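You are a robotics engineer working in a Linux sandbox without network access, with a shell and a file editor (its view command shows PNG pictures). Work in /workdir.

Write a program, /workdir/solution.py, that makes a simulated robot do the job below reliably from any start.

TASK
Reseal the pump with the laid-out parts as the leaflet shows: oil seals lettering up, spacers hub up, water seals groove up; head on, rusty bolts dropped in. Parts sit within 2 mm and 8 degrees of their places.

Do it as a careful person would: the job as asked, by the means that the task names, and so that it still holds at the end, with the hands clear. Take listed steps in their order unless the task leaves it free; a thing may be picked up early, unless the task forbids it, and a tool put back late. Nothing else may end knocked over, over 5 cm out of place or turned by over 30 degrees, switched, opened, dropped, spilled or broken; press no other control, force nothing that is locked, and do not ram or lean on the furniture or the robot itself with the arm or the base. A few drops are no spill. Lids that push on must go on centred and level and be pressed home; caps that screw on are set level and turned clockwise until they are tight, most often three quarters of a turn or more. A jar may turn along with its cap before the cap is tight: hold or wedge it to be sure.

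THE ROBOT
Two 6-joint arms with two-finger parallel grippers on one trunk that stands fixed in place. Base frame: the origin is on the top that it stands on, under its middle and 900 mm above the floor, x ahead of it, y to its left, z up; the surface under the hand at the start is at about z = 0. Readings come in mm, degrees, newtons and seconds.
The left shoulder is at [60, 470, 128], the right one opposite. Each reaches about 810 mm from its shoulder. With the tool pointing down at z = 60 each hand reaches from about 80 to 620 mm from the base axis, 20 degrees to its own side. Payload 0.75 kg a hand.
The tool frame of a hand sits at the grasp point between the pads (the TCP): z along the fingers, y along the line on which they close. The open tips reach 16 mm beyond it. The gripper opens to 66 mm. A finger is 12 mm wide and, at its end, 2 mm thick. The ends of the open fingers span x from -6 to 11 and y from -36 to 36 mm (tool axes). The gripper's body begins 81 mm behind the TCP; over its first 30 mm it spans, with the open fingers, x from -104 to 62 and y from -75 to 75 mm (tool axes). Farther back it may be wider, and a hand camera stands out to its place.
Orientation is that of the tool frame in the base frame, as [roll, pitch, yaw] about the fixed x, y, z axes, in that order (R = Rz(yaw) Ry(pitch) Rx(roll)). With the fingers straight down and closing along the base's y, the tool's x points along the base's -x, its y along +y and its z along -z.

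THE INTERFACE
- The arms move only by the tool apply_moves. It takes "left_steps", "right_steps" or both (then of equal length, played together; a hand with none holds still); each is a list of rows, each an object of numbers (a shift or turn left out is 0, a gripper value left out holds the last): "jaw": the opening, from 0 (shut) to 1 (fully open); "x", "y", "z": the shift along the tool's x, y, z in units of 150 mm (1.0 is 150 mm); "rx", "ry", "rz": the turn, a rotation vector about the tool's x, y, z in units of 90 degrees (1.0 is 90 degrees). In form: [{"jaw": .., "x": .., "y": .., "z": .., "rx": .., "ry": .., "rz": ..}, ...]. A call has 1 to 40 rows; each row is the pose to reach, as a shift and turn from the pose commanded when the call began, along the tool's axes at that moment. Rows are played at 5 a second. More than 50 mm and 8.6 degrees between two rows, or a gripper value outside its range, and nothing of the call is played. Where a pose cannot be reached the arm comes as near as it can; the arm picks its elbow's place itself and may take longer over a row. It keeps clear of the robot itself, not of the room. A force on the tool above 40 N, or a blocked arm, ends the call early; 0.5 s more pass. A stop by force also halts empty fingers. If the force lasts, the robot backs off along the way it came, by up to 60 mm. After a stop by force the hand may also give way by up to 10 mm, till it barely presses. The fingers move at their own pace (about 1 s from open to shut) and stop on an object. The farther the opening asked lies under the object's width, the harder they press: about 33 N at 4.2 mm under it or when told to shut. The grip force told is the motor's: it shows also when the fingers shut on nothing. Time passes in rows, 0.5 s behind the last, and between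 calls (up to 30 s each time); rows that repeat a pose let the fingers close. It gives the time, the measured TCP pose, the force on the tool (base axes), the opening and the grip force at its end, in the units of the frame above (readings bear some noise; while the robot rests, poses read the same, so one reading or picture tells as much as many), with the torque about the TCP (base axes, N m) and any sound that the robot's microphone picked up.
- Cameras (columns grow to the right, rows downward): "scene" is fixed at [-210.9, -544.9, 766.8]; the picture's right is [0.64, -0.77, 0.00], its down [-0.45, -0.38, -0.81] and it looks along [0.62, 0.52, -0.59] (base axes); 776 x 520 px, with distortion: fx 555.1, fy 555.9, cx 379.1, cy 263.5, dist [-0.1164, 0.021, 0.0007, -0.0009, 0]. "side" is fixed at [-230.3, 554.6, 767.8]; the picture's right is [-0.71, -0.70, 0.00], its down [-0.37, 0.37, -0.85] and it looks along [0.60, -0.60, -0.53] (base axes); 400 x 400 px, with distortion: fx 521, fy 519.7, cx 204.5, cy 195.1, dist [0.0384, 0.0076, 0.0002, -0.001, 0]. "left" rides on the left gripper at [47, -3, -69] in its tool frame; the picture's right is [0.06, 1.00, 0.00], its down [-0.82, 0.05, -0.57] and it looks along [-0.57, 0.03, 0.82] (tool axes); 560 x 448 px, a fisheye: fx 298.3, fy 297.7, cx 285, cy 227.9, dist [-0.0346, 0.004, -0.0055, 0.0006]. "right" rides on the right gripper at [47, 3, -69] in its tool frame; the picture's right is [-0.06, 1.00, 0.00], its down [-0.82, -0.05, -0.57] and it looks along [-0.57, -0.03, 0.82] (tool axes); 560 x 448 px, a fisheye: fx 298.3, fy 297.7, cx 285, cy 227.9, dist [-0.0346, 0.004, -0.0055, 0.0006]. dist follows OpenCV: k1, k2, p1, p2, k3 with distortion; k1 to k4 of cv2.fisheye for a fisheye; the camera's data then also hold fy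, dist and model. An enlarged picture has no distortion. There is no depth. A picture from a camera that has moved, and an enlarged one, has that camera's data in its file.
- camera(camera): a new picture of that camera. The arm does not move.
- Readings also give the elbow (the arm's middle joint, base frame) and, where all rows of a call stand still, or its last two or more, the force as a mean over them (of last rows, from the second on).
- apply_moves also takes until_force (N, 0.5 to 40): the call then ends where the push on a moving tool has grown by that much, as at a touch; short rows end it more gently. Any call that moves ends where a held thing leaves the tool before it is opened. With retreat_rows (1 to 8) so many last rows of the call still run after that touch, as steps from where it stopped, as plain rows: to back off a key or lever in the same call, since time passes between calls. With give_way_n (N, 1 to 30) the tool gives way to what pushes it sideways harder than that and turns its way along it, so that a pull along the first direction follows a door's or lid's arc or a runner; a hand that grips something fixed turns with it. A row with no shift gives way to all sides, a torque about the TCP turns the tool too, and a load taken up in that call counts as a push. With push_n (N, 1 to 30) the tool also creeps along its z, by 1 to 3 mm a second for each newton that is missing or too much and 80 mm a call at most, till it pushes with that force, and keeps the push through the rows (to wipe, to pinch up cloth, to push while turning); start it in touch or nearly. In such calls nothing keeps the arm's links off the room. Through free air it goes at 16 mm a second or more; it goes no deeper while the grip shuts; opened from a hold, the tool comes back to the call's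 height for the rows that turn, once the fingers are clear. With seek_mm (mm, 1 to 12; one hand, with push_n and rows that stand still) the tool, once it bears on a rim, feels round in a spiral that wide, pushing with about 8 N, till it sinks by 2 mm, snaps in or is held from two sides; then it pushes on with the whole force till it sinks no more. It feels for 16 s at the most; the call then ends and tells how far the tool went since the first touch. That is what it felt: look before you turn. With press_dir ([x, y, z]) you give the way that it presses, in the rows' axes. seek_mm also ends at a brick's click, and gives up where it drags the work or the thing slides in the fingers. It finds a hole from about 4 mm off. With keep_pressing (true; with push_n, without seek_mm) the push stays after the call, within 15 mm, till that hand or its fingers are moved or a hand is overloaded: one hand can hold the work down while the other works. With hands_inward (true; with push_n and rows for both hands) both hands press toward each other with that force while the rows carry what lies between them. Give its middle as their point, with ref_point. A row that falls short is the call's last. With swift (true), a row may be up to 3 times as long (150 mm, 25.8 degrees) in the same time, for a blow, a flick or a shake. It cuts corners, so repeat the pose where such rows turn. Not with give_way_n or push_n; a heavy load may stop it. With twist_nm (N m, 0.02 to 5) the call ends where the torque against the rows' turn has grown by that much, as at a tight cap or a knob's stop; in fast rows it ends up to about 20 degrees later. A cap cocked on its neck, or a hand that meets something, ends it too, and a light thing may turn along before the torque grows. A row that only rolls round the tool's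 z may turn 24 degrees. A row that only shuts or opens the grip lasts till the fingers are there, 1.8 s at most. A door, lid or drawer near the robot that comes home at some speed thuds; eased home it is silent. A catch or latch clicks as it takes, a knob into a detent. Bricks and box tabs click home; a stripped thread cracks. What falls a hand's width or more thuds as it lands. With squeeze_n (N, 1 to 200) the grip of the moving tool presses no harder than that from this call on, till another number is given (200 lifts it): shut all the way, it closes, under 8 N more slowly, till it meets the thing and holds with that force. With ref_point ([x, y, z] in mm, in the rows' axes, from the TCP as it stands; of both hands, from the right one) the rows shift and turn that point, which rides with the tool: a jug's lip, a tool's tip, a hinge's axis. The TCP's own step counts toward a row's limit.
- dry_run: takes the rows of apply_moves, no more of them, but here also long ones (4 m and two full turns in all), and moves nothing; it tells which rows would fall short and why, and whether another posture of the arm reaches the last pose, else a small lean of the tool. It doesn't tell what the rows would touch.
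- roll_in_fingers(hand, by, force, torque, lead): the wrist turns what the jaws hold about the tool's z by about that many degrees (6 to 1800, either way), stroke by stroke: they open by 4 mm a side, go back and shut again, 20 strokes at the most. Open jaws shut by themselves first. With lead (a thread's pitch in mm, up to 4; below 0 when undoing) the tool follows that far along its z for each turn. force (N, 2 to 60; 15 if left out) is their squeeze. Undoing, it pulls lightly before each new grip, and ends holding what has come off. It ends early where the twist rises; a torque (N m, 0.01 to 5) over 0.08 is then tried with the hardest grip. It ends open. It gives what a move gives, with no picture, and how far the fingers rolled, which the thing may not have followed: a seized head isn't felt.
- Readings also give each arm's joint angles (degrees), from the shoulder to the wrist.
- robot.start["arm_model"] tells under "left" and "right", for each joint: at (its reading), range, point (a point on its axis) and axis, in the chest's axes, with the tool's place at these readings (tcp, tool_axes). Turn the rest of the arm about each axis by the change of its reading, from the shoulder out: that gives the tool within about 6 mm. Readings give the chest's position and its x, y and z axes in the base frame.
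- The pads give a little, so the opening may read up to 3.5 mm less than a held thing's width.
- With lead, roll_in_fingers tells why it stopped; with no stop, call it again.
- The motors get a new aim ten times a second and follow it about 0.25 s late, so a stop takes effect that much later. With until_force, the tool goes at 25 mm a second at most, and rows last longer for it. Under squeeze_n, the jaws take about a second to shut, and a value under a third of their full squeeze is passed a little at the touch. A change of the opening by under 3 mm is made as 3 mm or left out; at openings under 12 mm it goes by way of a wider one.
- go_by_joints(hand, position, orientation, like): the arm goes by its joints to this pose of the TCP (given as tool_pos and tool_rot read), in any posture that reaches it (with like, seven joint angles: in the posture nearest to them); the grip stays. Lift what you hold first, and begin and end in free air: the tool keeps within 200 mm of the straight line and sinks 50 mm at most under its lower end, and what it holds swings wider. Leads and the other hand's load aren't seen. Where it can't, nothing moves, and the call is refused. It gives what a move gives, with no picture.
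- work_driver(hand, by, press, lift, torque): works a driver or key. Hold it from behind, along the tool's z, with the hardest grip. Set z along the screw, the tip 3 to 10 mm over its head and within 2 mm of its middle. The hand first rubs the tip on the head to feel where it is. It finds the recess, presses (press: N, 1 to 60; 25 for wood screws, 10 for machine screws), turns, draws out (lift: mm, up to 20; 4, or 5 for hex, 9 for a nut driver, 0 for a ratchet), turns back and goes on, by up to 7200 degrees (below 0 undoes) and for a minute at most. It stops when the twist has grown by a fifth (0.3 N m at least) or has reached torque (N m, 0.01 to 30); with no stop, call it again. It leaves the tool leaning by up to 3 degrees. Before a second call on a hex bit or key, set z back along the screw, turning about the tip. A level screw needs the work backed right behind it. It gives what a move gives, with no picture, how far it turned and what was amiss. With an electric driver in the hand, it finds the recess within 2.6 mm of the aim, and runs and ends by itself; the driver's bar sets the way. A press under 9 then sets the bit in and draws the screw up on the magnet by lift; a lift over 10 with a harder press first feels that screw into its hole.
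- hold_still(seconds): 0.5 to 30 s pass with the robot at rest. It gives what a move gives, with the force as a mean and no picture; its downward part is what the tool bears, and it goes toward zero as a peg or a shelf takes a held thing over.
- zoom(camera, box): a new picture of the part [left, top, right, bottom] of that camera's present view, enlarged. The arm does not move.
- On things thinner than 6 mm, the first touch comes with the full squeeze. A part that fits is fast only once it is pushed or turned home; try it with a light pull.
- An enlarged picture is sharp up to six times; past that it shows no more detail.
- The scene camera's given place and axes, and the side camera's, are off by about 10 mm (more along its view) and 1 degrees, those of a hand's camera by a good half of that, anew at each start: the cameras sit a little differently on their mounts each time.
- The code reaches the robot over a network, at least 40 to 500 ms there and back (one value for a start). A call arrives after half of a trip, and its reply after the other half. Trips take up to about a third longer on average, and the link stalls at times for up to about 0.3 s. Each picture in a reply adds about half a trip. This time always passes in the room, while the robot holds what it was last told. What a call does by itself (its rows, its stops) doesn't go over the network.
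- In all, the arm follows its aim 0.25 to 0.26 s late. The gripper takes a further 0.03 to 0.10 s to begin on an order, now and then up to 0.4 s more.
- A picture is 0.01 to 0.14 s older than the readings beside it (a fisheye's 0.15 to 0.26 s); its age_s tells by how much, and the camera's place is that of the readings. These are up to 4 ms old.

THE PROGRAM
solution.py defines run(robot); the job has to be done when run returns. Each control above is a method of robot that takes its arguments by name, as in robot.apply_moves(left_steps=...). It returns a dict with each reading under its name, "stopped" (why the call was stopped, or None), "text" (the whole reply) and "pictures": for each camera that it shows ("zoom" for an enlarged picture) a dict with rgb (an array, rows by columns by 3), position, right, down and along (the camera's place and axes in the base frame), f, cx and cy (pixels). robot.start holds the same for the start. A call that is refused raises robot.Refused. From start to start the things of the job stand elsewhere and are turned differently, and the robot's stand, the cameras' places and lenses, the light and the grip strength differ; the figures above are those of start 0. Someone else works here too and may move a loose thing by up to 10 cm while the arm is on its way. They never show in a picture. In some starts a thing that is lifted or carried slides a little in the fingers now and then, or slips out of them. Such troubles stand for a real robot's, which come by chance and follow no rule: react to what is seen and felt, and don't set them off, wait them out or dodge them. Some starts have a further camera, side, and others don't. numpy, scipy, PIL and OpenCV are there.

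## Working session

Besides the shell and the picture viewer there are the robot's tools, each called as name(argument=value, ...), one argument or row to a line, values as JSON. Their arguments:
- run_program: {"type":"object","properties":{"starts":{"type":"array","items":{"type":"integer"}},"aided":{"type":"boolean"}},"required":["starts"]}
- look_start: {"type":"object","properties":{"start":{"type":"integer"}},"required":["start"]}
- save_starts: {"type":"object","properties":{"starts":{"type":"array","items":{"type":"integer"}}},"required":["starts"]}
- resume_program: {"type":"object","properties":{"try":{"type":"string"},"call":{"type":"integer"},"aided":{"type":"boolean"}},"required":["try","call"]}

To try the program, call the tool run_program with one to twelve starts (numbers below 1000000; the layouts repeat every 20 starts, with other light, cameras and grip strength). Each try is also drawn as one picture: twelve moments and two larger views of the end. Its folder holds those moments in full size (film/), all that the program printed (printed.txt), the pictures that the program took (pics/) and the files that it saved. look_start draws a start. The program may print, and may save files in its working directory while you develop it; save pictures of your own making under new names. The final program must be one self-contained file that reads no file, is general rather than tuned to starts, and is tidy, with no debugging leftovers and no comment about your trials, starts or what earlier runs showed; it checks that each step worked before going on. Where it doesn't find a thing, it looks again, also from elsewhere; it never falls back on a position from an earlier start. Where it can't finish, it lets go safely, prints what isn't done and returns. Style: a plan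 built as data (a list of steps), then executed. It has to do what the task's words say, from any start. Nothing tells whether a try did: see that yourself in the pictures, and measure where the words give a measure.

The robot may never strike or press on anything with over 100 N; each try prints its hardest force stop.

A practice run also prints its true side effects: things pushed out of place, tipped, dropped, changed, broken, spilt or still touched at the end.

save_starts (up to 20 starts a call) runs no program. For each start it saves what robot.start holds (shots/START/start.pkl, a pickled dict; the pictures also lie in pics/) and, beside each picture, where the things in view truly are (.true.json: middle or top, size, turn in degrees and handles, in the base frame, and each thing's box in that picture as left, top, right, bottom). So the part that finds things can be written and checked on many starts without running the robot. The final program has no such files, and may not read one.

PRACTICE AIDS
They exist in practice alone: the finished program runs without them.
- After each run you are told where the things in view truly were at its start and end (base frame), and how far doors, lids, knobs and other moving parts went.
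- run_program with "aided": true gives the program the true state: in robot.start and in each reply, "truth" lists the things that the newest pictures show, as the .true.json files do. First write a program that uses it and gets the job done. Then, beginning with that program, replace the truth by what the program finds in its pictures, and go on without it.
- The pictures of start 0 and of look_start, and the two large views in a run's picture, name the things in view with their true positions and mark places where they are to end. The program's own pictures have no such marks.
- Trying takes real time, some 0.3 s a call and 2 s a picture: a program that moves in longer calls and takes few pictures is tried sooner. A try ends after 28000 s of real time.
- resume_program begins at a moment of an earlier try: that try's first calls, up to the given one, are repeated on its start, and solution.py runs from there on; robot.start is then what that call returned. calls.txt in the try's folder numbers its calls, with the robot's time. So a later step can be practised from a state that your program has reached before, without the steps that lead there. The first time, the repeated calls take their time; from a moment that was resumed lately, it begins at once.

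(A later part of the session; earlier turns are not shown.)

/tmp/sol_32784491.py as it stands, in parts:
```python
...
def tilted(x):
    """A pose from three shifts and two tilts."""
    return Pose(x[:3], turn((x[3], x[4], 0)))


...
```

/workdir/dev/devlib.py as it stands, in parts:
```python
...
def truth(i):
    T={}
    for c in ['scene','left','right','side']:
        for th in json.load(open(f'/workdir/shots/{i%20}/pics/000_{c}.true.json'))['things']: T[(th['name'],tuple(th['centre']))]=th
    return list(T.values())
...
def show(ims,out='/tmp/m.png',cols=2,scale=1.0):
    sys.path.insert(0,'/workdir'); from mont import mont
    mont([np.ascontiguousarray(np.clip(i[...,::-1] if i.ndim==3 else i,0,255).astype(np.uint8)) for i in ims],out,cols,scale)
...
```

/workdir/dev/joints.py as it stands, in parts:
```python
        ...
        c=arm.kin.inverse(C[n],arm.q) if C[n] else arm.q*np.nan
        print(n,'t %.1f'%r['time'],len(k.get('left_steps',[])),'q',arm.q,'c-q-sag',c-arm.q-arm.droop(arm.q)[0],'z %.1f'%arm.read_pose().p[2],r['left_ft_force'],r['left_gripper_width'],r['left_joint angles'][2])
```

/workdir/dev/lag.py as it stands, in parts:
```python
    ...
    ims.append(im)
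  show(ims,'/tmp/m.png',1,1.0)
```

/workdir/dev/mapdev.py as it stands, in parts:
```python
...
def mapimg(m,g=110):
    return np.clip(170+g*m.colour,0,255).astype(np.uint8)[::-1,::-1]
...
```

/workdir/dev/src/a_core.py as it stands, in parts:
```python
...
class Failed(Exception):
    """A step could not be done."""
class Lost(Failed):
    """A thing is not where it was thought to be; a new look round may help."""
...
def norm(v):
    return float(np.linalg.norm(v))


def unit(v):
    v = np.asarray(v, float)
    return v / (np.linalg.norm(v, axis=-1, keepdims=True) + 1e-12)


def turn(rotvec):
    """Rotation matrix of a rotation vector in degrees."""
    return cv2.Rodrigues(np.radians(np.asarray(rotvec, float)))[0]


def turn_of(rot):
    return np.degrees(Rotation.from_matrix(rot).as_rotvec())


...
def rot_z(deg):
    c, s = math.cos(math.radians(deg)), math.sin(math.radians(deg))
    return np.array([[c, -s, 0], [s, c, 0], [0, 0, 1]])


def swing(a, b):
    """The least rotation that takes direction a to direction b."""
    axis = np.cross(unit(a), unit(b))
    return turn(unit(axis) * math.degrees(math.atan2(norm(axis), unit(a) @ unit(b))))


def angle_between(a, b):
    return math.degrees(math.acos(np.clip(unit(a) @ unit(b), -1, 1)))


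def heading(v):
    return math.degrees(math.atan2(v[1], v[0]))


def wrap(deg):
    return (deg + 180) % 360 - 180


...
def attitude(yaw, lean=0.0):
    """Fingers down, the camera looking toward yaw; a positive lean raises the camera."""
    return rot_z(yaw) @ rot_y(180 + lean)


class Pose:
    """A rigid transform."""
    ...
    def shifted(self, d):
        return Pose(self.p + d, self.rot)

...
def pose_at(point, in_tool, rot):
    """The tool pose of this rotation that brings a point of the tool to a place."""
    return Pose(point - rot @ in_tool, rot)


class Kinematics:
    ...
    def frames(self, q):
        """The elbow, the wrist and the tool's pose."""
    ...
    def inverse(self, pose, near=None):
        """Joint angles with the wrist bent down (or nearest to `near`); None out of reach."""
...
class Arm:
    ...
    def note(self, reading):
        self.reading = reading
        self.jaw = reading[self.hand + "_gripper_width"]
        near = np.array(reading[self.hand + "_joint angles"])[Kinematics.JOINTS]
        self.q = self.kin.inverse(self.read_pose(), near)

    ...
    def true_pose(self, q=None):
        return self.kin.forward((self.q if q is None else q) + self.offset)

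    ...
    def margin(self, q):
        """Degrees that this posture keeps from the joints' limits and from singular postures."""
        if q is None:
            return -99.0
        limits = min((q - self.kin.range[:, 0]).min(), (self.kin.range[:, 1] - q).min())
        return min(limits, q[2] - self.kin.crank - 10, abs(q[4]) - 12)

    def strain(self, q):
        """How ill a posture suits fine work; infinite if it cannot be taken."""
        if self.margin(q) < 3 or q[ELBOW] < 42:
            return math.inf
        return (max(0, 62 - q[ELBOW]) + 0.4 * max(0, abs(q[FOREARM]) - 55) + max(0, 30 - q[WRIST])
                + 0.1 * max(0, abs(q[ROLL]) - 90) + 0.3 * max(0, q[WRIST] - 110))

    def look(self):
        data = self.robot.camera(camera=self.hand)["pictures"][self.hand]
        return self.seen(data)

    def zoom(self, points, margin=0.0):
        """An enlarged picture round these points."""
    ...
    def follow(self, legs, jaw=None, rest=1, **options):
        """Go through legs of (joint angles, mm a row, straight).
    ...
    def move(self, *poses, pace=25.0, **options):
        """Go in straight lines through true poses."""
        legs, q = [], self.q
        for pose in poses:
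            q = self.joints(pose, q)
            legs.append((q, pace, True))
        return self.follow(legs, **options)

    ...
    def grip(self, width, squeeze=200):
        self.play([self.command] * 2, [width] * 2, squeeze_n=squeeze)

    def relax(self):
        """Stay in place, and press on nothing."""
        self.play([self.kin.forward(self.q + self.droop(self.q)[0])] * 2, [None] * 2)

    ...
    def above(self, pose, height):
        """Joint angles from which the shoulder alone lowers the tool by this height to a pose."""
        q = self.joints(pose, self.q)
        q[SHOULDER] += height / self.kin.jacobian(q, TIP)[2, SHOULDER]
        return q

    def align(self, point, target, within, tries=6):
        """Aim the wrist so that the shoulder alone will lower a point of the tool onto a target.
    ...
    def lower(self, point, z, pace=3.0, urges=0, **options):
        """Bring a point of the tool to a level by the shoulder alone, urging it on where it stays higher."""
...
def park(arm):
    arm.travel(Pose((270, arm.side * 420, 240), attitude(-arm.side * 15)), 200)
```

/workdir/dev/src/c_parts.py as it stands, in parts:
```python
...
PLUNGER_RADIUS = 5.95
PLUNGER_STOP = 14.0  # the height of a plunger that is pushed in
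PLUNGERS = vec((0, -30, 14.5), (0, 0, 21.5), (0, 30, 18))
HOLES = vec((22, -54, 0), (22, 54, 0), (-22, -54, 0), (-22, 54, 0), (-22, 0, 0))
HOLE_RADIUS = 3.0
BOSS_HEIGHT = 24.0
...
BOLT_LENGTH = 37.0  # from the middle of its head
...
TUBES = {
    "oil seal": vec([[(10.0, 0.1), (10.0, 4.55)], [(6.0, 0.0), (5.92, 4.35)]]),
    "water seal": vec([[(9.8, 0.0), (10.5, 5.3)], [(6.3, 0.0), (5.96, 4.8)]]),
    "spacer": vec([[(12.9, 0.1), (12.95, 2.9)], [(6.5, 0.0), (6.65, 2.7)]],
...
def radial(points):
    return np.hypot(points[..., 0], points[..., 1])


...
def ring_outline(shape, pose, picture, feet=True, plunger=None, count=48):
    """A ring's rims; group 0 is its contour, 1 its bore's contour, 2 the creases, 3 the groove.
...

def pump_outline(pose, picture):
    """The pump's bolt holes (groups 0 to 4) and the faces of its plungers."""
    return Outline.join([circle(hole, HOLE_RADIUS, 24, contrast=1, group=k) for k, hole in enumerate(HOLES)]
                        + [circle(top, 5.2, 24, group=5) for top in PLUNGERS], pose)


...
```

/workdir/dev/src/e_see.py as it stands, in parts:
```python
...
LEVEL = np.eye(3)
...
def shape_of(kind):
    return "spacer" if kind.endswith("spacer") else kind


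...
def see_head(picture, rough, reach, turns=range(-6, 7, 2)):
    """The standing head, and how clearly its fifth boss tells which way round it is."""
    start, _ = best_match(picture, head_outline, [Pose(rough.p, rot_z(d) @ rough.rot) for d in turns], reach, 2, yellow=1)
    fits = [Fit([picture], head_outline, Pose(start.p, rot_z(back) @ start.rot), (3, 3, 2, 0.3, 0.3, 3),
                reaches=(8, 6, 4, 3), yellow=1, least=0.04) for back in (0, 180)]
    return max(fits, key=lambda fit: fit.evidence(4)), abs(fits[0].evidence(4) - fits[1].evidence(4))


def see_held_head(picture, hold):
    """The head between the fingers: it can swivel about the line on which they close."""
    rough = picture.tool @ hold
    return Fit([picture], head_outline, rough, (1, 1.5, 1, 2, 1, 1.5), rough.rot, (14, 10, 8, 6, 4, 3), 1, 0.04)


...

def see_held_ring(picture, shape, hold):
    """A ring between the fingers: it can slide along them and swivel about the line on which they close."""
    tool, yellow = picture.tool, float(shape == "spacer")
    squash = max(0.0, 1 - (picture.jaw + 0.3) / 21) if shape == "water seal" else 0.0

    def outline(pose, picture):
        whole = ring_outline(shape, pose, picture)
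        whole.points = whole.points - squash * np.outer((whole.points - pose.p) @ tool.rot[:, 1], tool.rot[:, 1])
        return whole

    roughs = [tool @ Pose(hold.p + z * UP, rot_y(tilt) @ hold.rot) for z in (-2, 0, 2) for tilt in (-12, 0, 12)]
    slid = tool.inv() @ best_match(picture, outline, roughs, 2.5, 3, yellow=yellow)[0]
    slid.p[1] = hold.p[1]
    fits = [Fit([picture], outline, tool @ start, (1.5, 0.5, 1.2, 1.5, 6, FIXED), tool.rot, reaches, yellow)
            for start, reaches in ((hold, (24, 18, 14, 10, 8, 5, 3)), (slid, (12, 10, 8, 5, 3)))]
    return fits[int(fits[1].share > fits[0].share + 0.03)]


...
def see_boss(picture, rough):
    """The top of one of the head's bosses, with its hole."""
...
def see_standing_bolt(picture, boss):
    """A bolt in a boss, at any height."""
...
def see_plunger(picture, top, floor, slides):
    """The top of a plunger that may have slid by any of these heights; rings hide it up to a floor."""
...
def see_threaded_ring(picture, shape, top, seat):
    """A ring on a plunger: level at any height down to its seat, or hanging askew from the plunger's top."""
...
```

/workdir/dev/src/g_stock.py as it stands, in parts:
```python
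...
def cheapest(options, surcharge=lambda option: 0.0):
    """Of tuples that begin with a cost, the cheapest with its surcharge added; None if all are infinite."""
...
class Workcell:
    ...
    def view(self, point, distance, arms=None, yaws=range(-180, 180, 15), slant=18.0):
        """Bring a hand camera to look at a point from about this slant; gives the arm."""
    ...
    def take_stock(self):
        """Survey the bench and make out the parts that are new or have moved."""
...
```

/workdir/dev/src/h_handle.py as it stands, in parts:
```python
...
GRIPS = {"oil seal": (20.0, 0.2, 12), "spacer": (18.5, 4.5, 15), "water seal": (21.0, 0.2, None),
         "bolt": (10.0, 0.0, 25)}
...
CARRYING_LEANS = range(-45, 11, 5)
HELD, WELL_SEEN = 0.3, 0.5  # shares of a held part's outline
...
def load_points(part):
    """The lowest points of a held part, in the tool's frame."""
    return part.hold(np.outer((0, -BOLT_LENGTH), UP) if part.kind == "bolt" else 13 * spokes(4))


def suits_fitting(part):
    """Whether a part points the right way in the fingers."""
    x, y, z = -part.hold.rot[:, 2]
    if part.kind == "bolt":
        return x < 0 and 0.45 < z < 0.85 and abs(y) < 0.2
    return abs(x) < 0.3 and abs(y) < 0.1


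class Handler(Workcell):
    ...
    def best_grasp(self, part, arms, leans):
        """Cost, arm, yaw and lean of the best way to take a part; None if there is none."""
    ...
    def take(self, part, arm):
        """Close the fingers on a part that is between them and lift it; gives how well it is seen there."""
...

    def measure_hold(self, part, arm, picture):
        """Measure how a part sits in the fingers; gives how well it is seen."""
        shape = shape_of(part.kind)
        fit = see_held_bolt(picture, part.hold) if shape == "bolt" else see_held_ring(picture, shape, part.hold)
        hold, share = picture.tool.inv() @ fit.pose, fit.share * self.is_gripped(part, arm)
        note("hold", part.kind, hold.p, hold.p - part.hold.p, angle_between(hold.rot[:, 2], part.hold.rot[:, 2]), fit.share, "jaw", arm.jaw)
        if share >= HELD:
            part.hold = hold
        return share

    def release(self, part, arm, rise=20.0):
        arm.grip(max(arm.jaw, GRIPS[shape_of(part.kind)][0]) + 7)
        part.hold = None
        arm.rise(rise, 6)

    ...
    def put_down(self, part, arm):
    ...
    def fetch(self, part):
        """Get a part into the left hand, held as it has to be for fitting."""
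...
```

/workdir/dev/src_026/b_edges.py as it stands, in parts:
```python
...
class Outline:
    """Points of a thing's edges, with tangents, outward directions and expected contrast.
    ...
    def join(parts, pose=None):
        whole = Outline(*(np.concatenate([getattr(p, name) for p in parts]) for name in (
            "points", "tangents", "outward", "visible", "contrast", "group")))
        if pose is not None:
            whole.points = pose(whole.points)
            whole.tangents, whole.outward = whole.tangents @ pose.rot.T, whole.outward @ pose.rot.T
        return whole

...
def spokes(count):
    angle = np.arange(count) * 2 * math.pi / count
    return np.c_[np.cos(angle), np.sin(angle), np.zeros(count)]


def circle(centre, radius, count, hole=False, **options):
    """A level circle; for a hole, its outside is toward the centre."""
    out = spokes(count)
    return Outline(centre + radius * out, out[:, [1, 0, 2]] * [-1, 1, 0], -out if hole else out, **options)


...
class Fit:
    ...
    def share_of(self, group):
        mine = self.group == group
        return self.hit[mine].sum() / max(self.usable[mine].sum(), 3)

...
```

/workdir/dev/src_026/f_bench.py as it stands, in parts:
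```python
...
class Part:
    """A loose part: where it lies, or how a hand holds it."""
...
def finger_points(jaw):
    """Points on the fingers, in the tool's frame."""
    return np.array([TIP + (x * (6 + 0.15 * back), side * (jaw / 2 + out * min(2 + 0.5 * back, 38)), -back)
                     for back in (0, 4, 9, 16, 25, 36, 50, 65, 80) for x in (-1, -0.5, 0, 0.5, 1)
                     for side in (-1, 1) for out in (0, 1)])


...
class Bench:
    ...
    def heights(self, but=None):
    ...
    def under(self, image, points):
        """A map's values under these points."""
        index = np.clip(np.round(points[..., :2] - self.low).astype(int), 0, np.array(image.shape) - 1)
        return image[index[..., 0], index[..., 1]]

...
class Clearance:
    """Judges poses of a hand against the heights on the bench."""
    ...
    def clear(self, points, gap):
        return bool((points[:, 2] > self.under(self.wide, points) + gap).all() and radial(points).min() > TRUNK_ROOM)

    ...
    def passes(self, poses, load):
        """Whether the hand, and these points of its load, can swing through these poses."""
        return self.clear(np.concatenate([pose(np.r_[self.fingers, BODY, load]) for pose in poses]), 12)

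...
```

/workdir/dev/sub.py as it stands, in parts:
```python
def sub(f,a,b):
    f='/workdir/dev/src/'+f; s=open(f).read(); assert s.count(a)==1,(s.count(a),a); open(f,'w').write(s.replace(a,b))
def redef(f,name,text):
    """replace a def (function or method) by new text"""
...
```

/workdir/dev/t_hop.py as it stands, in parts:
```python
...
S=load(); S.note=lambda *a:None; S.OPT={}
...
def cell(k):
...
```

```bash
cd /workdir && cat > dev/src/i_rings.py <<'E'
# ---------------------------------------------------------------- fitting the rings

SEATS = {"oil seal": 0.0, "spacer": 4.6, "water seal": 12.7}  # above the pump's top
# The way of a ring onto a plunger's top: mm toward its low side, mm up, degrees of tilt.
HOOK = [(2.2, 3.5, 30), (2.2, -1.2, 30), (-1.8, -1.2, 30), (-1.8, -2, 15), (-1.3, -2.8, 0), (0, -8, 0)]


class RingFitter(Handler):
    """Puts rings on the plungers."""

    def seat(self, part, index):
        return np.r_[self.plungers[index, :2], self.pump.p[2] + SEATS[shape_of(part.kind)]]

    def along_pump(self, lean=0.0):
        """The attitude in which the fingers close across the row of plungers."""
        return attitude(heading(-self.pump.rot[:, 1]), lean)

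    def ring_over(self, part, index, beyond, up, tilt):
        """The tool's pose that holds a ring beyond and above a plunger's top, its far side tilted down."""
        ahead = -self.pump.rot[:, 1]
        rot = self.along_pump(math.degrees(math.asin(part.hold.rot[0, 2])))
        rot = turn(np.cross(UP, ahead) * tilt) @ swing(rot @ part.hold.rot[:, 2], UP) @ rot
        return pose_at(self.plungers[index] + beyond * ahead + up * UP, part.hold.p, rot)

    def take_aim(self, part, index, tilt, heights):
        """Measure the held ring and its plunger, whose top is at one of these heights, in one picture."""
        arm = self.left
        for _ in range(3):
            if part.hold is None:
                self.fetch(part)
            self.go(arm, self.ring_over(part, index, 16, 16, tilt), load=load_points(part))
            picture = arm.zoom([self.plungers[index], arm.true_pose()(part.hold.p)], 15)
            share = self.measure_hold(part, arm, picture)
            if share > WELL_SEEN and suits_fitting(part):
                top = np.r_[self.plungers[index, :2], self.pump.p[2]]
                fit = see_plunger(picture, top, self.seat(part, index)[2], heights)
                note("plunger", index, self.pump.inv()(fit.pose.p), fit.share)
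                if fit.share > 0.3:
                    self.plungers[index] = fit.pose.p
                return
            self.put_down(part, arm)
        raise Lost("the %s does not stay in the fingers" % part.kind)

    def hook_on(self, part, index):
        """Hook the bore of a tilted ring over its plunger and level it; gives whether it then slides down."""
        arm, top, at = self.left, self.plungers[index], partial(self.ring_over, part, index)
        beyond, _, tilt = HOOK[0]
        arm.move(at(beyond, 13, tilt), at(beyond, 9, tilt), pace=6)
        arm.align(part.hold.p, at(*HOOK[1])(part.hold.p), 0.8, 4)
        arm.move(*[at(*step) for step in HOOK], pace=1.5, rest=2)
        felt = arm.true_pose()(part.hold.p) - top
        share = self.measure_hold(part, arm, arm.zoom(top, 19), top)
        ring = arm.true_pose() @ part.hold
        note("hooked", felt, ring.p - top, angle_between(ring.rot[:, 2], UP), arm.reading["left_ft_force"])
        return (share >= HELD and max(felt[2], ring.p[2] - top[2]) < -4.2 and radial(ring.p - top) < 3
                and angle_between(ring.rot[:, 2], UP) < 15)

    def look_at_seat(self, part, index):
        """Find a ring on its plunger; gives its offset from its seat and its tilt."""
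        arm, top, seat = self.left, self.plungers[index], self.seat(part, index)
        middle = (seat + top) / 2
        for yaw in (0, 40, -30):
            arm.move(pose_at(middle, TIP + 38 * unit(TIP - arm.mount.p), rot_z(yaw) @ self.along_pump(-5)), jaw=40, pace=12)
            fit = see_threaded_ring(arm.zoom(middle, 22), shape_of(part.kind), top, seat[2])
            offset, tilt = fit.pose.p - seat, angle_between(fit.pose.rot[:, 2], UP)
            note("RESULT", part.kind, index, offset, "tilt", tilt, int(heading(fit.pose.rot[:, 2])), fit.share)
            if fit.share > 0.45:
                part.pose = fit.pose
                return offset, tilt
        raise Lost("the %s is not on its plunger" % part.kind)

    def take_off(self, part):
        """Take a ring that sits askew, the fingers closing along the line about which it is tilted."""
        arm, axis, yaw = self.left, part.pose.rot[:, 2], heading(-self.pump.rot[:, 1])
        width, level, _ = GRIPS[shape_of(part.kind)]
        if angle_between(axis, UP) > 8:
            yaw = min(heading(axis), heading(-axis), key=lambda way: abs(wrap(way - yaw - 40)))
        rot = swing(UP, unit(axis + UP) if angle_between(axis, UP) > 15 else axis) @ attitude(yaw)
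        goal = pose_at(part.pose.p + level * axis, TIP, rot)
        arm.move(goal.shifted(28 * UP), goal.shifted(10 * UP), jaw=width + 7, pace=10)
        arm.align(TIP, goal(TIP), 0.6)
        arm.lower(TIP, goal(TIP)[2], urges=1)
        return self.take(part, arm) >= HELD

    def thread_ring(self, part, index):
        """Bring an oil seal or a spacer down its plunger; the fingers open only at the seat."""
        arm, on_plunger = self.left, False
        for _ in range(8):
            if not on_plunger:
                self.take_aim(part, index, 11, np.arange(13.5, 22.6, 0.75))
                if not self.hook_on(part, index):
                    arm.rise(22)
                    continue
                down = self.seat(part, index)[2] + 0.3 - arm.true_pose()(part.hold.p)[2]
                arm.rise(down, 3, rest=2)
                note("seat", arm.true_pose()(part.hold.p) - self.seat(part, index), arm.reading["left_ft_force"])
                self.release(part, arm, self.plungers[index, 2] + 6 - arm.true_pose()(TIP)[2])
            offset, tilt = self.look_at_seat(part, index)
            if offset[2] < 1.3 and radial(offset) < 2:
                return
            on_plunger = not self.take_off(part)
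        raise Failed("the %s does not go onto its plunger" % part.kind)

    def push_in_plunger(self, index):
        """A soft seal wedges on a plunger that stands far out, but drops over one that is pushed in."""
        arm, top, stop = self.left, self.plungers[index], self.pump.p[2] + PLUNGER_STOP
        self.go(arm, pose_at(np.r_[top[:2], self.pump.p[2] + 28], TIP, self.along_pump()), 0)
        for push in (7, 10, 14):
            arm.lower(TIP, stop - push, 2, rest=3)
            note("pushed in", index, arm.true_pose()(TIP) - np.r_[top[:2], stop], arm.reading["left_ft_force"])
            if arm.true_pose()(TIP)[2] < stop + 1.2:
                break
        top[2] = stop
        arm.rise(14)

    def lay_on(self, part, index):
        """Set a level ring down on its seat."""
        arm, seat = self.left, self.seat(part, index)
        goal = self.ring_over(part, index, 0, seat[2] - self.plungers[index, 2], 0)
        arm.follow([(arm.above(goal, 16), 6, True), (arm.above(goal, 7), 3, False)])
        arm.align(part.hold.p, seat, 0.45, 8)
        arm.lower(part.hold.p, seat[2] - 1.2, 1.5, rest=2)
        note("laid", arm.true_pose()(part.hold.p) - seat, arm.jaw)
        self.release(part, arm, 12)

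    def rub_in(self, part, index):
        """Press lightly on a ring that rests on its plunger's edge, and draw it about till it sinks."""
        arm, seat = self.left, self.seat(part, index)
        offset = (part.pose.p - seat) * [1, 1, 0]

        def tips_at(shift, z):
            return pose_at(seat + shift + z * UP, TIP, self.along_pump())

        arm.move(tips_at(offset, 20), tips_at(offset, 12), jaw=15, pace=8)
        arm.align(TIP, seat + offset + 6 * UP, 0.6, 4)
        arm.lower(TIP, seat[2] + 3.2, 1.5)
        note("rub", arm.true_pose()(TIP) - seat, arm.jaw)
        ways = np.r_[[-unit(offset)], spokes(8) @ rot_z(heading(-offset)).T, [0 * UP]]
        arm.move(*[tips_at(2.3 * way, 3.2) for way in ways], pace=1.2)
        note("rubbed", arm.true_pose()(TIP) - seat)
        arm.zoom(seat, 19)
        arm.rise(12)

    def lay_ring(self, part, index):
        """Put a water seal on its spacer, round the end of the plunger."""
        self.push_in_plunger(index)
        on_plunger = False
        for attempt in range(6):
            if not on_plunger:
                self.take_aim(part, index, 0, [PLUNGER_STOP])
                self.lay_on(part, index)
            for rubs in range(3):
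                offset, tilt = self.look_at_seat(part, index)
                slack = 1 + 0.15 * attempt
                if offset[2] < slack and radial(offset) < slack and tilt < 3 * slack:
                    return
                if rubs == 2 or radial(offset) > 3.5:
                    break
                self.rub_in(part, index)
            on_plunger = not self.take_off(part)
        raise Failed("the %s does not go onto its plunger" % part.kind)
E
cat > /tmp/ed3.py <<'E'
import sys; sys.path.insert(0,'/workdir/dev')
from sub import *
sub('h_handle.py','def measure_hold(self, part, arm, picture):','def measure_hold(self, part, arm, picture, plunger=None):')
sub('h_handle.py','else see_held_ring(picture, shape, part.hold)','else see_held_ring(picture, shape, part.hold, plunger)')
sub('e_see.py','def see_held_ring(picture, shape, hold):','def see_held_ring(picture, shape, hold, plunger=None):')
sub('e_see.py','whole = ring_outline(shape, pose, picture)\n        whole.points','whole = ring_outline(shape, pose, picture, plunger=plunger)\n        whole.points')
redef('c_parts.py','pump_outline','''
def pump_outline(pose, picture, plungers=PLUNGERS):
    """The pump's bolt holes (groups 0 to 4) and the faces of its plungers."""
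    return Outline.join([circle(hole, HOLE_RADIUS, 24, contrast=1, group=k) for k, hole in enumerate(HOLES)]
                        + [circle(top, 5.16, 24, group=5) for top in plungers], pose)
''')
E
python /tmp/ed3.py
cat > dev/src/j_head.py <<'E'
# ---------------------------------------------------------------- fitting the head

HEAD_WEIGHT = 11.0
HEAD_HEIGHT = 58.0
TOWER_GRIP = 39.0 * UP  # where the fingers take the middle tower
TOWER_WIDTH = 26.0
SHOULDER_TORQUE = 11.6  # N m with which the shoulder still lifts
PLATE = np.array([(x, y, 0) for x in np.linspace(-29, 29, 5) for y in np.linspace(-66, 66, 10)])


def tower_grasp(side, lean, askew=0.0, roll=0.0):
    """The tool's pose in the head's frame; the fingers close across the head's width."""
    return pose_at(TOWER_GRIP, TIP - 5 * UP, rot_z(side) @ turn((roll, 0, 0)) @ attitude(askew, lean))


def closes_on_tower(grasp):
    """Whether the fingers stay clear of the outer towers when they hold the middle one."""
    points = grasp(finger_points(TOWER_WIDTH + 0.4))
    outer = radial(np.abs(points) - (0, 30, 0))
    return not ((outer < np.where(points[:, 2] < 47, 13, 11)) & (points[:, 2] < HEAD_HEIGHT + 2)).any()


def shoulder_torque(arm, pose):
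    """What the arm's own weight and the head's ask of the shoulder."""
    elbow, wrist, tool = arm.kin.frames(arm.kin.inverse(pose))
    weights = 20.6 * (elbow - arm.kin.shoulder) + 12.5 * (wrist - elbow) + 4.35 * (tool.p - wrist)
    out = rot_z(heading(wrist - arm.kin.shoulder))[:, 0]
    return (weights + 10.3 * (tool(TIP) - arm.kin.shoulder)) @ out / 1000


def swung(arm, pose, rise, waist, twist):
    """A tool's pose after the elbow has raised the wrist, the waist has turned and the hand has swung round the wrist."""
    elbow, wrist, _ = arm.kin.frames(arm.kin.inverse(pose))
    z = wrist[2] - elbow[2] + rise
    wrist = elbow + unit((wrist - elbow) * [1, 1, 0]) * math.sqrt(arm.kin.fore ** 2 - z ** 2) + z * UP
    wrist = arm.kin.shoulder + rot_z(waist) @ (wrist - arm.kin.shoulder)
    return pose_at(wrist, -arm.kin.hand * UP, rot_z(waist + twist) @ pose.rot)


class HeadFitter(RingFitter):
    """Brings the head within the shoulder's strength and sets it on the pump."""

    def find_head(self, part, arms=None):
        """Look at the head from above; gives whether its fifth boss was made out."""
        best = None
        for slant in (8, 30):
            arm = self.view(part.pose((HEAD_HEIGHT + 4) * UP), 150, arms, slant=slant)
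            fit, lead = see_head(arm.zoom(part.pose(HOLES + BOSS_HEIGHT * UP), 26), part.pose, 16)
            note("head", fit.pose.p, fit.pose.p - part.pose.p, heading(fit.pose.rot[:, 0]), fit.share, lead, [fit.share_of(k) for k in range(7)])
            if best is None or fit.share > best[0].share:
                best = fit, lead
            if fit.share > 0.6 and lead > 12:
                break
        if best[0].share < 0.42:
            raise Lost("the head is not where it stood")
        part.pose = best[0].pose
        return best[1] > 12

    def carrying_grasp(self, part):
        """A grasp in which the left arm can lift the head and set it on the pump; None if there is none."""
        arm, clearance, options = self.left, Clearance(self.bench, 42, part), []
        for side, lean in product((-90, 90), range(-20, 16, 5)):
            grasp = tower_grasp(side, lean)
            poses = [part.pose @ grasp, self.pump @ grasp]
            poses += [poses[0].shifted((self.pump.p[2] + 50 - part.pose.p[2]) * UP), poses[1].shifted(40 * UP)]
            cost = sum(arm.strain(arm.joints(pose)) for pose in poses) / 2 + 0.3 * abs(lean + 5)
            if cost < math.inf and max(shoulder_torque(arm, pose) for pose in poses) < SHOULDER_TORQUE:
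                options.append((cost, grasp))
        on_bench = part.pose.p[2] < PUMP_HEIGHT / 2
        best = cheapest(options, lambda option: on_bench and clearance.cost(part.pose @ option[1]))
        return best and best[1]

    def hops(self, part):
        """Arms, grasps, and turns of waist and hand that bring the head to a free spot nearer by, with their costs."""
        room, clearance, home = self.bench.room(part), Clearance(self.bench, 42, part), self.left.kin.shoulder
        turns = np.array(list(product(range(-60, 61, 4), range(-160, 161, 10))))
        by_waist, by_both = (np.array([rot_z(waist + k * twist).T for waist, twist in turns]) for k in (0, 1))
        options = []
        for side, lean, askew, roll in product((-90, 90), range(-54, -11, 7), (-7, 0, 7), (-8, 0, 8)):
            grasp = tower_grasp(side, lean, askew, roll)
            pose = part.pose @ grasp
            if not closes_on_tower(grasp) or clearance.cost(pose) > 0:
                continue
            for arm in self.arms:
                q = arm.joints(pose)
                if arm.margin(q) < 3 or q[ELBOW] < 36:
                    continue
                wrist = pose(-arm.kin.hand * UP)
                plate = (((wrist - arm.kin.shoulder) @ by_waist)[:, None] + (part.pose(PLATE) - wrist) @ by_both
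                         + arm.kin.shoulder)
                reach, gap = radial(plate.mean(1) - home), self.bench.under(room, plate).min(1)
                cost = (np.maximum(0, reach - 400) * 0.3 + np.maximum(0, 16 - gap) * 2 + np.abs(turns) @ (0.1, 0.04)
                        + 1.5 * max(0, 66 - q[ELBOW]) + 0.2 * abs(lean) + 0.5 * abs(askew) + 0.9 * abs(roll))
                nearer = reach < radial(part.pose.p - home) - 30
                options += [(cost[k], arm, grasp, *turns[k]) for k in np.flatnonzero(nearer & (gap > 7))]
        return sorted(options, key=lambda option: option[0])

    def plan_hop(self, part):
        """The arm, the grasp, the rise and the turns of the best hop whose way is clear."""
        clearance = Clearance(self.bench, 42, part)
        for _, arm, grasp, waist, twist in self.hops(part):
            start, load = part.pose @ grasp, grasp.inv()(PLATE)
            end = swung(arm, start, 0, waist, twist)
            if arm.margin(arm.joints(end)) < 6 or clearance.cost(end) > 0:
                continue
            for rise in (26, 38, 52):
                path = [swung(arm, start, rise, waist * t, twist * t) for t in np.linspace(0, 1, 24)]
                joints = np.array([q for q in map(arm.joints, path) if arm.margin(q) > 3])
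                if len(joints) < len(path) or np.abs(np.diff(joints, axis=0)).max() > 25:
                    break
                if clearance.passes(path, load):
                    return arm, grasp, rise, waist, twist
        raise Failed("there is no way to bring the head nearer")

    def take_head(self, part, arm, grasp):
        goal = part.pose @ grasp
        self.go(arm, arm.true_pose(arm.above(goal, 32)), 44)
        arm.follow([(arm.above(goal, 8), 6, False)])
        arm.align(TIP, goal(TIP), 1.0, 4)
        arm.lower(TIP, goal(TIP)[2], urges=1)
        arm.relax()
        arm.grip(0)
        part.hold = arm.true_pose().inv() @ part.pose
        note("took head", arm.hand, arm.jaw, (goal.inv() @ arm.true_pose()).p)
        self.check_head_held(part, arm)
        arm.load = HEAD_WEIGHT

    def check_head_held(self, part, arm):
        if not -6 < arm.jaw - TOWER_WIDTH < 4:
            self.let_go_of_head(part, arm)
            raise Lost("the head is not in the fingers")

    def let_go_of_head(self, part, arm):
        arm.load = 0.0
        arm.relax()
        pose = arm.true_pose() @ part.hold
        part.pose, part.hold = Pose(pose.p, rot_z(heading(pose.rot[:, 0]))), None
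        arm.grip(44)
        arm.rise(36)

    def hop(self, part):
        """Far out the shoulder cannot lift the head, but it can hold still while the other joints move it."""
        arm, grasp, rise, waist, twist = self.plan_hop(part)
        note("hop", arm.hand, rise, waist, twist, arm.joints(part.pose @ grasp))
        self.take_head(part, arm, grasp)
        start, level = arm.true_pose(), part.pose.p[2]

        def height():
            return (arm.true_pose() @ part.hold).p[2] - level

        for _ in range(8):
            if height() < rise - 5:
                arm.move(swung(arm, arm.true_pose(), rise - height() + 1, 0, 0), pace=5, rest=2)
                note("lifted", height(), arm.q, arm.reading[arm.hand + "_ft_force"], arm.jaw)
                continue
            arm.relax()
            here = arm.true_pose()
            wrists = [pose(-arm.kin.hand * UP) - arm.kin.shoulder for pose in (start, here)]
            waist_left = waist - wrap(heading(wrists[1]) - heading(wrists[0]))
            twist_left = wrap(waist + twist - waist_left - turn_of(here.rot @ start.rot.T)[2])
            count = 3 + int(max(abs(waist_left + twist_left) / 3.5, abs(twist_left) / 3.5, abs(waist_left)))
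            eased = (1 - np.cos(np.linspace(0, math.pi, count)[1:])) / 2
            stopped = arm.move(*[swung(arm, here, 0, waist_left * t, twist_left * t) for t in eased], rest=2)
            note("swung", (arm.true_pose() @ part.hold).p, arm.q, arm.reading[arm.hand + "_ft_force"], arm.jaw)
            if not stopped:
                break
        for _ in range(4):
            arm.rise(-height() - 5, 4, rest=2)
            note("set down", height(), arm.q, arm.reading[arm.hand + "_ft_force"])
            if height() < 3:
                break
        self.let_go_of_head(part, arm)
        part.pose.p[2] = level

    def sight_head(self, part):
        """Hold the head beside the pump and measure both in one picture; gives the pump's pose."""
        arm = self.left
        arm.rise(28, 5)
        note("lifted", (arm.true_pose() @ part.hold).p - part.pose.p, arm.q, arm.reading["left_ft_force"], arm.jaw)
        self.go(arm, self.pump.shifted(self.pump.rot @ (-74, 0, 38)) @ part.hold.inv(), load=part.hold(PLATE), pace=18)
        self.check_head_held(part, arm)
        picture = arm.zoom(np.r_[self.pump(HOLES), (arm.true_pose() @ part.hold)(HOLES + BOSS_HEIGHT * UP)], 12)
        fit = see_held_head(picture, part.hold)
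        hold = picture.tool.inv() @ fit.pose
        note("head in hand", (part.hold.inv() @ hold).p, turn_of((part.hold.inv() @ hold).rot), fit.share, [fit.share_of(k) for k in range(7)])
        if fit.share > 0.4:
            part.hold = hold
        fit = Fit([picture], partial(pump_outline, plungers=()), self.pump, (1, 1, 1, 0.1, 0.1, 0.3),
                  reaches=(8, 6, 4, 3), least=0.03)
        note("pump beside head", fit.pose.p - self.pump.p, turn_of(self.pump.rot.T @ fit.pose.rot), fit.share, [fit.share_of(k) for k in range(5)])
        return fit.pose if fit.share > 0.4 else self.pump

    def set_head_on(self, part):
        """Lower the head over the rings; where it rests on them, work it about under part of its weight."""
        arm, pump = self.left, self.sight_head(part)

        def head_at(offset, yaw=0.0):
            return pump @ Pose(offset, rot_z(yaw)) @ part.hold.inv()

        def height():
            off = pump.inv() @ arm.true_pose() @ part.hold
            note("over pump", off.p, turn_of(off.rot), arm.reading["left_ft_force"])
            return off.p[2]

        arm.move(head_at(vec(0, 0, 34)), pace=8)
        arm.follow([(arm.above(head_at(3 * UP), 20), 3, True)], rest=2)
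        for z in (11, -9):
            arm.align(part.hold.p, pump(max(z, 5) * UP), 0.6)
            height()
            arm.lower(part.hold.p, pump.p[2] + z, 2, rest=2)
        for radius in (2, 3, 4, 5):
            z = height()
            arm.look()
            if z < 2.2:
                break
            round_about = [head_at(radius * way + (z - 5) * UP, 1.2 * (-1) ** k) for k, way in enumerate(spokes(8))]
            arm.move(*round_about, head_at((z - 5) * UP), head_at(-9 * UP), pace=1.5, rest=2)
        self.let_go_of_head(part, arm)

    def fit_head(self, part, _):
        for _ in range(8):
            known = self.find_head(part, [self.left] if part.pose.p[2] > PUMP_HEIGHT / 2 else None)
            off = self.pump.inv() @ part.pose
            note("RESULT head", off.p, turn_of(off.rot))
            if radial(off.p) < 2.2 and abs(off.p[2]) < 2.5 and abs(heading(off.rot[:, 0])) < 4:
                return
            grasp = self.carrying_grasp(part) if known or radial(off.p) < 20 else None
            if grasp:
                self.take_head(part, self.left, grasp)
                self.set_head_on(part)
            else:
                self.hop(part)
        raise Failed("the head does not sit on the pump")
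E
cat > dev/src/k_bolts.py <<'E'
# ---------------------------------------------------------------- dropping the bolts in

class BoltFitter(HeadFitter):
    """Drops bolts into the head's bosses."""

    def upright_way(self, part, boss):
        """The turn about its axis at which the left hand best holds a bolt upright over a boss."""
        arm, clearance, options = self.left, Clearance(self.bench, 18), []
        for way in range(0, 360, 10):
            poses = [Pose(boss + (BOLT_LENGTH + z) * UP, rot_z(way)) @ part.hold.inv() for z in (10, -12)]
            options.append((sum(arm.strain(arm.joints(pose)) for pose in poses) / 2, poses[1], way))
        best = cheapest(options, lambda option: clearance.cost(option[1]))
        if best is None:
            raise Failed("the hand cannot hold a bolt over its hole")
        return best[2]

    def insert(self, part, boss):
        """Feel a bolt's tip into a boss and let it drop; gives whether it was let go."""
        arm, way = self.left, self.upright_way(part, boss)

        def tip_at(point):
            return Pose(point + BOLT_LENGTH * UP, rot_z(way)) @ part.hold.inv()

        aside = unit(-tip_at(boss).rot[:, 2] * [1, 1, 0])
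        self.go(arm, tip_at(boss - 16 * aside + 42 * UP), load=load_points(part))
        picture = arm.zoom(np.r_[[boss], arm.true_pose()(load_points(part))], 9)
        if self.measure_hold(part, arm, picture) < HELD or not suits_fitting(part):
            self.put_down(part, arm)
            return False
        fit = see_boss(picture, Pose(boss, LEVEL))
        note("boss", fit.pose.p - boss, fit.share, "aside", heading(aside), arm.q)
        if fit.share > 0.4:
            boss = fit.pose.p
        tip = part.hold(-BOLT_LENGTH * UP)
        arm.move(tip_at(boss + 40 * UP), tip_at(boss + 12 * UP), tip_at(boss + 5 * UP), pace=6)
        for offset in np.r_[[0 * UP, 0 * UP], 0.9 * spokes(5)]:
            arm.align(tip, boss + offset, 0.4)
            arm.lower(tip, boss[2] - 6, 1.5, rest=2)
            note("tip", offset, arm.true_pose()(tip) - boss)
            arm.zoom(np.r_[[boss], arm.true_pose()(load_points(part))], 9)
            if arm.true_pose()(tip)[2] < boss[2] - 3.5:
                break
            arm.lower(tip, boss[2] + 5)
        else:
            arm.rise(30)
            return False
        arm.move(tip_at(boss + offset - 12 * UP), pace=2.5)
        note("deep", arm.true_pose()(tip) - boss)
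        arm.grip(18)
        part.hold = None
        arm.move(arm.true_pose().shifted(20 * UP + 10 * aside), pace=6)
        return True

    def drop_bolt(self, part, index):
        head = next(part for part in self.parts if part.kind == "head")
        boss = head.pose(HOLES[index] + BOSS_HEIGHT * UP)
        for _ in range(5):
            if part.hold is None:
                self.fetch(part)
            if self.insert(part, boss):
                fit = see_standing_bolt(self.left.zoom(boss + 10 * UP, 22), boss)
                note("RESULT bolt", fit.pose.p - boss, fit.share)
                part.pose = fit.pose
                return
        raise Failed("the bolt does not go into its hole")
E
cat > dev/src/z_plan.py <<'E'
# ---------------------------------------------------------------- the plan

class Mechanic(BoltFitter):
    """Carries out the steps of the plan."""

    def empty_hands(self):
        for part in self.parts:
            if part.hold is not None and part.kind != "head":
                self.put_down(part, self.active)

    def choose(self, kind):
        parts = [part for part in self.parts if part.kind == kind and not part.fitted]
        if not parts:
            raise Lost("no %s was found" % kind)
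        return min(parts, key=lambda part: radial(part.middle - self.left.kin.shoulder))

    def perform(self, action, kind, place):
        """Do one step; where something is not found, look round again and start the step anew."""
        trouble = None
        for _ in range(4):
            try:
                if trouble or self.pump is None:
                    self.empty_hands()
                    self.take_stock()
                part = self.choose(kind)
                action(self, part, place)
                part.fitted = True
                return
            except Lost as lost:
                note("LOST", lost)
                trouble = lost
        raise trouble

    def stand_clear(self):
        self.empty_hands()
        for arm in self.arms:
            park(arm)


PLAN = ([(Mechanic.thread_ring, "oil seal", plunger) for plunger in range(3)]
        + [(Mechanic.thread_ring, kind, plunger) for plunger, kind in enumerate(SPACERS)]
        + [(Mechanic.lay_ring, "water seal", plunger) for plunger in range(3)]
        + [(Mechanic.fit_head, "head", 0)]
        + [(Mechanic.drop_bolt, "bolt", hole) for hole in range(5)])


def run(robot):
    mechanic, steps = Mechanic(robot), list(PLAN)
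    try:
        while steps:
            mechanic.perform(*steps[0])
            steps.pop(0)
    except (Failed, robot.Refused) as trouble:
        print("Stopped: %s." % trouble)
        print("Not done: %s." % ", ".join("%s (place %d)" % (kind, place + 1) for _, kind, place in steps))
    mechanic.stand_clear()
E
cat > dev/t_plan.py <<'E'
import sys; sys.path.insert(0,'/workdir/dev')
from t_hop import *
def name(w):
    for p in w.parts:
        if p.kind=='seal': p.kind='oil seal'
        if p.kind=='spacer': p.kind='clean spacer'
if __name__=='__main__':
  for k in (map(int,sys.argv[2:]) if sys.argv[2:] else range(20)):
    w=cell(k); name(w); t=time.time(); txt=''; T=truth(k)
    real=lambda p: any(S.norm(np.array(t['centre'][:2])-p.middle[:2])<8 for t in T if 'seal' in t['name'] or 'spacer' in t['name'])
    if sys.argv[1]=='rings':
        for p in w.parts:
            if p.kind!='head' and (p.kind=='bolt' or real(p)):
                c=w.best_grasp(p,w.arms,CARRYING_LEANS)
                if c is None or c[0]>12: txt+=' | %s %s %s'%(p.kind,p.middle[:2],c and '%.0f %s %d %d'%(c[0],c[1].hand,*c[2:]))
    else:
        for p in w.parts:
            if p.kind not in('head','bolt') and real(p): p.hold=1
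        head=w.parts[0]
        for i in range(4):
            g=[]
            for back in (0,180):
                hp=Part('head',Pose(head.pose.p,rot_z(back)@head.pose.rot)); head.hold=1; g.append(w.carrying_grasp(hp)); head.hold=None
            if all(g): txt+=' carry'; break
            try: arm,grasp,rise,waist,twist=w.plan_hop(head)
            except Failed as e: txt+=' FAIL'; break
            q=arm.joints(head.pose@grasp); st=head.pose@grasp
            head.pose=swung(arm,st,0,waist,twist)@grasp.inv()
            txt+=' | %s q3 %.0f tilt %.0f rise %d waist %d twist %d -> (%d,%d) r %d'%(arm.hand[0],q[2],angle_between(grasp.rot[:,2],-UP),rise,waist,twist,*head.pose.p[:2],radial(head.pose.p-w.left.kin.shoulder))
    print(k,txt,'%.1fs'%(time.time()-t),flush=True)
E
(python dev/t_plan.py rings > /tmp/o1.txt 2>&1 &) ; python dev/t_plan.py head; cat /tmp/o1.txt
```

```text
0  | r q3 44 tilt 28 rise 38 waist 44 twist -50 -> (151,116) r 365 carry 3.2s
1  | r q3 50 tilt 54 rise 52 waist -4 twist 40 -> (504,92) r 582 | l q3 63 tilt 33 rise 38 waist -44 twist -90 -> (147,46) r 432 carry 2.5s
2  | l q3 60 tilt 47 rise 38 waist -32 twist 140 -> (173,77) r 408 carry 0.3s
3  | l q3 58 tilt 48 rise 38 waist -24 twist 70 -> (172,64) r 421 carry 2.5s
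4  | l q3 71 tilt 40 rise 26 waist -24 twist 110 -> (159,89) r 392 carry 0.4s
5  | r q3 51 tilt 28 rise 38 waist 44 twist -50 -> (159,111) r 372 carry 4.3s
6  | l q3 61 tilt 54 rise 52 waist -28 twist -50 -> (168,-70) r 551 | r q3 85 tilt 26 rise 26 waist 12 twist -110 -> (137,79) r 397 carry 1.2s
7  | l q3 56 tilt 48 rise 26 waist -40 twist -90 -> (152,56) r 423 carry 0.9s
8  | l q3 77 tilt 33 rise 26 waist -32 twist 120 -> (151,90) r 390 carry 0.3s
9  | l q3 49 tilt 40 rise 26 waist -36 twist 100 -> (153,27) r 452 carry 0.5s
10  | r q3 52 tilt 19 rise 38 waist 40 twist -110 -> (133,20) r 455 | l q3 107 tilt 19 rise 26 waist 0 twist 80 -> (178,91) r 396 carry 9.5s
11  | r q3 60 tilt 54 rise 26 waist 20 twist -50 -> (501,94) r 579 | l q3 58 tilt 28 rise 26 waist -32 twist 80 -> (166,20) r 461 carry 4.8s
12  | l q3 80 tilt 26 rise 52 waist -44 twist -120 -> (148,72) r 406 carry 0.3s
13  | l q3 43 tilt 28 rise 52 waist -44 twist -90 -> (147,-13) r 491 | r q3 68 tilt 19 rise 26 waist 0 twist 130 -> (153,105) r 375 carry 1.8s
14  | l q3 80 tilt 26 rise 26 waist -44 twist 120 -> (154,76) r 404 carry 0.3s
15  | l q3 64 tilt 48 rise 38 waist -32 twist 110 -> (164,74) r 409 carry 0.3s
16  | r q3 37 tilt 28 rise 38 waist 44 twist -90 -> (150,61) r 418 carry 2.1s
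17  | l q3 77 tilt 47 rise 52 waist -40 twist -130 -> (147,120) r 360 carry 0.3s
18  | l q3 74 tilt 33 rise 26 waist -44 twist 120 -> (147,75) r 404 carry 0.3s
19  | l q3 64 tilt 33 rise 26 waist -40 twist 130 -> (132,50) r 426 carry 0.4s
0  0.5s
1  0.5s
2  | oil seal [359. -77.] 15 right 50 -25 0.5s
3  | bolt [402. -42.] 14 right 12 -30 0.7s
4  | bolt [438. -18.] None 0.4s
5  | bolt [432. -68.] 13 right 18 -15 0.5s
6  | bolt [430. -17.] 15 left 0 -45 | bolt [ 336. -146.] None 0.5s
7  0.8s
8  | oil seal [554.   1.] 24 right 40 -30 | bolt [496.  19.] None 0.4s
9  0.5s
10  0.5s
11  | bolt [471. -78.] None 0.4s
12  | bolt [480.  22.] None 0.6s
13  0.6s
14  | bolt [507.  33.] None 0.5s
15  | oil seal [347. -79.] 25 left -100 -35 0.5s
16  0.7s
17  0.5s
18  | oil seal [555.   3.] 17 left -70 -40 0.5s
19  0.5s
```

```bash
cd /workdir && cat > /tmp/hm.py <<'E'
import sys; sys.path.insert(0,'/workdir/dev')
from t_plan import *
ims=[]
for k in map(int,sys.argv[1:]):
    w=cell(k); name(w); m=w.chart; im=np.ascontiguousarray(mapimg(m)); h=w.bench.heights()[::-1,::-1]
    ov=im.copy()
    for lo,col in ((1,(0,255,0)),(20,(255,0,0)),(90,(0,0,255))):
        cs,_=cv2.findContours(np.uint8(h>lo),cv2.RETR_LIST,cv2.CHAIN_APPROX_NONE); cv2.drawContours(ov,cs,-1,col,1)
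    cv2.putText(ov,str(k),(90,40),0,1.4,(255,0,0),3); ims.append(ov[:,80:800])
show(ims,'/tmp/m.png',3,0.85)
E
python /tmp/hm.py 0 13 16 5 6 9
```

```text
(no output)
```

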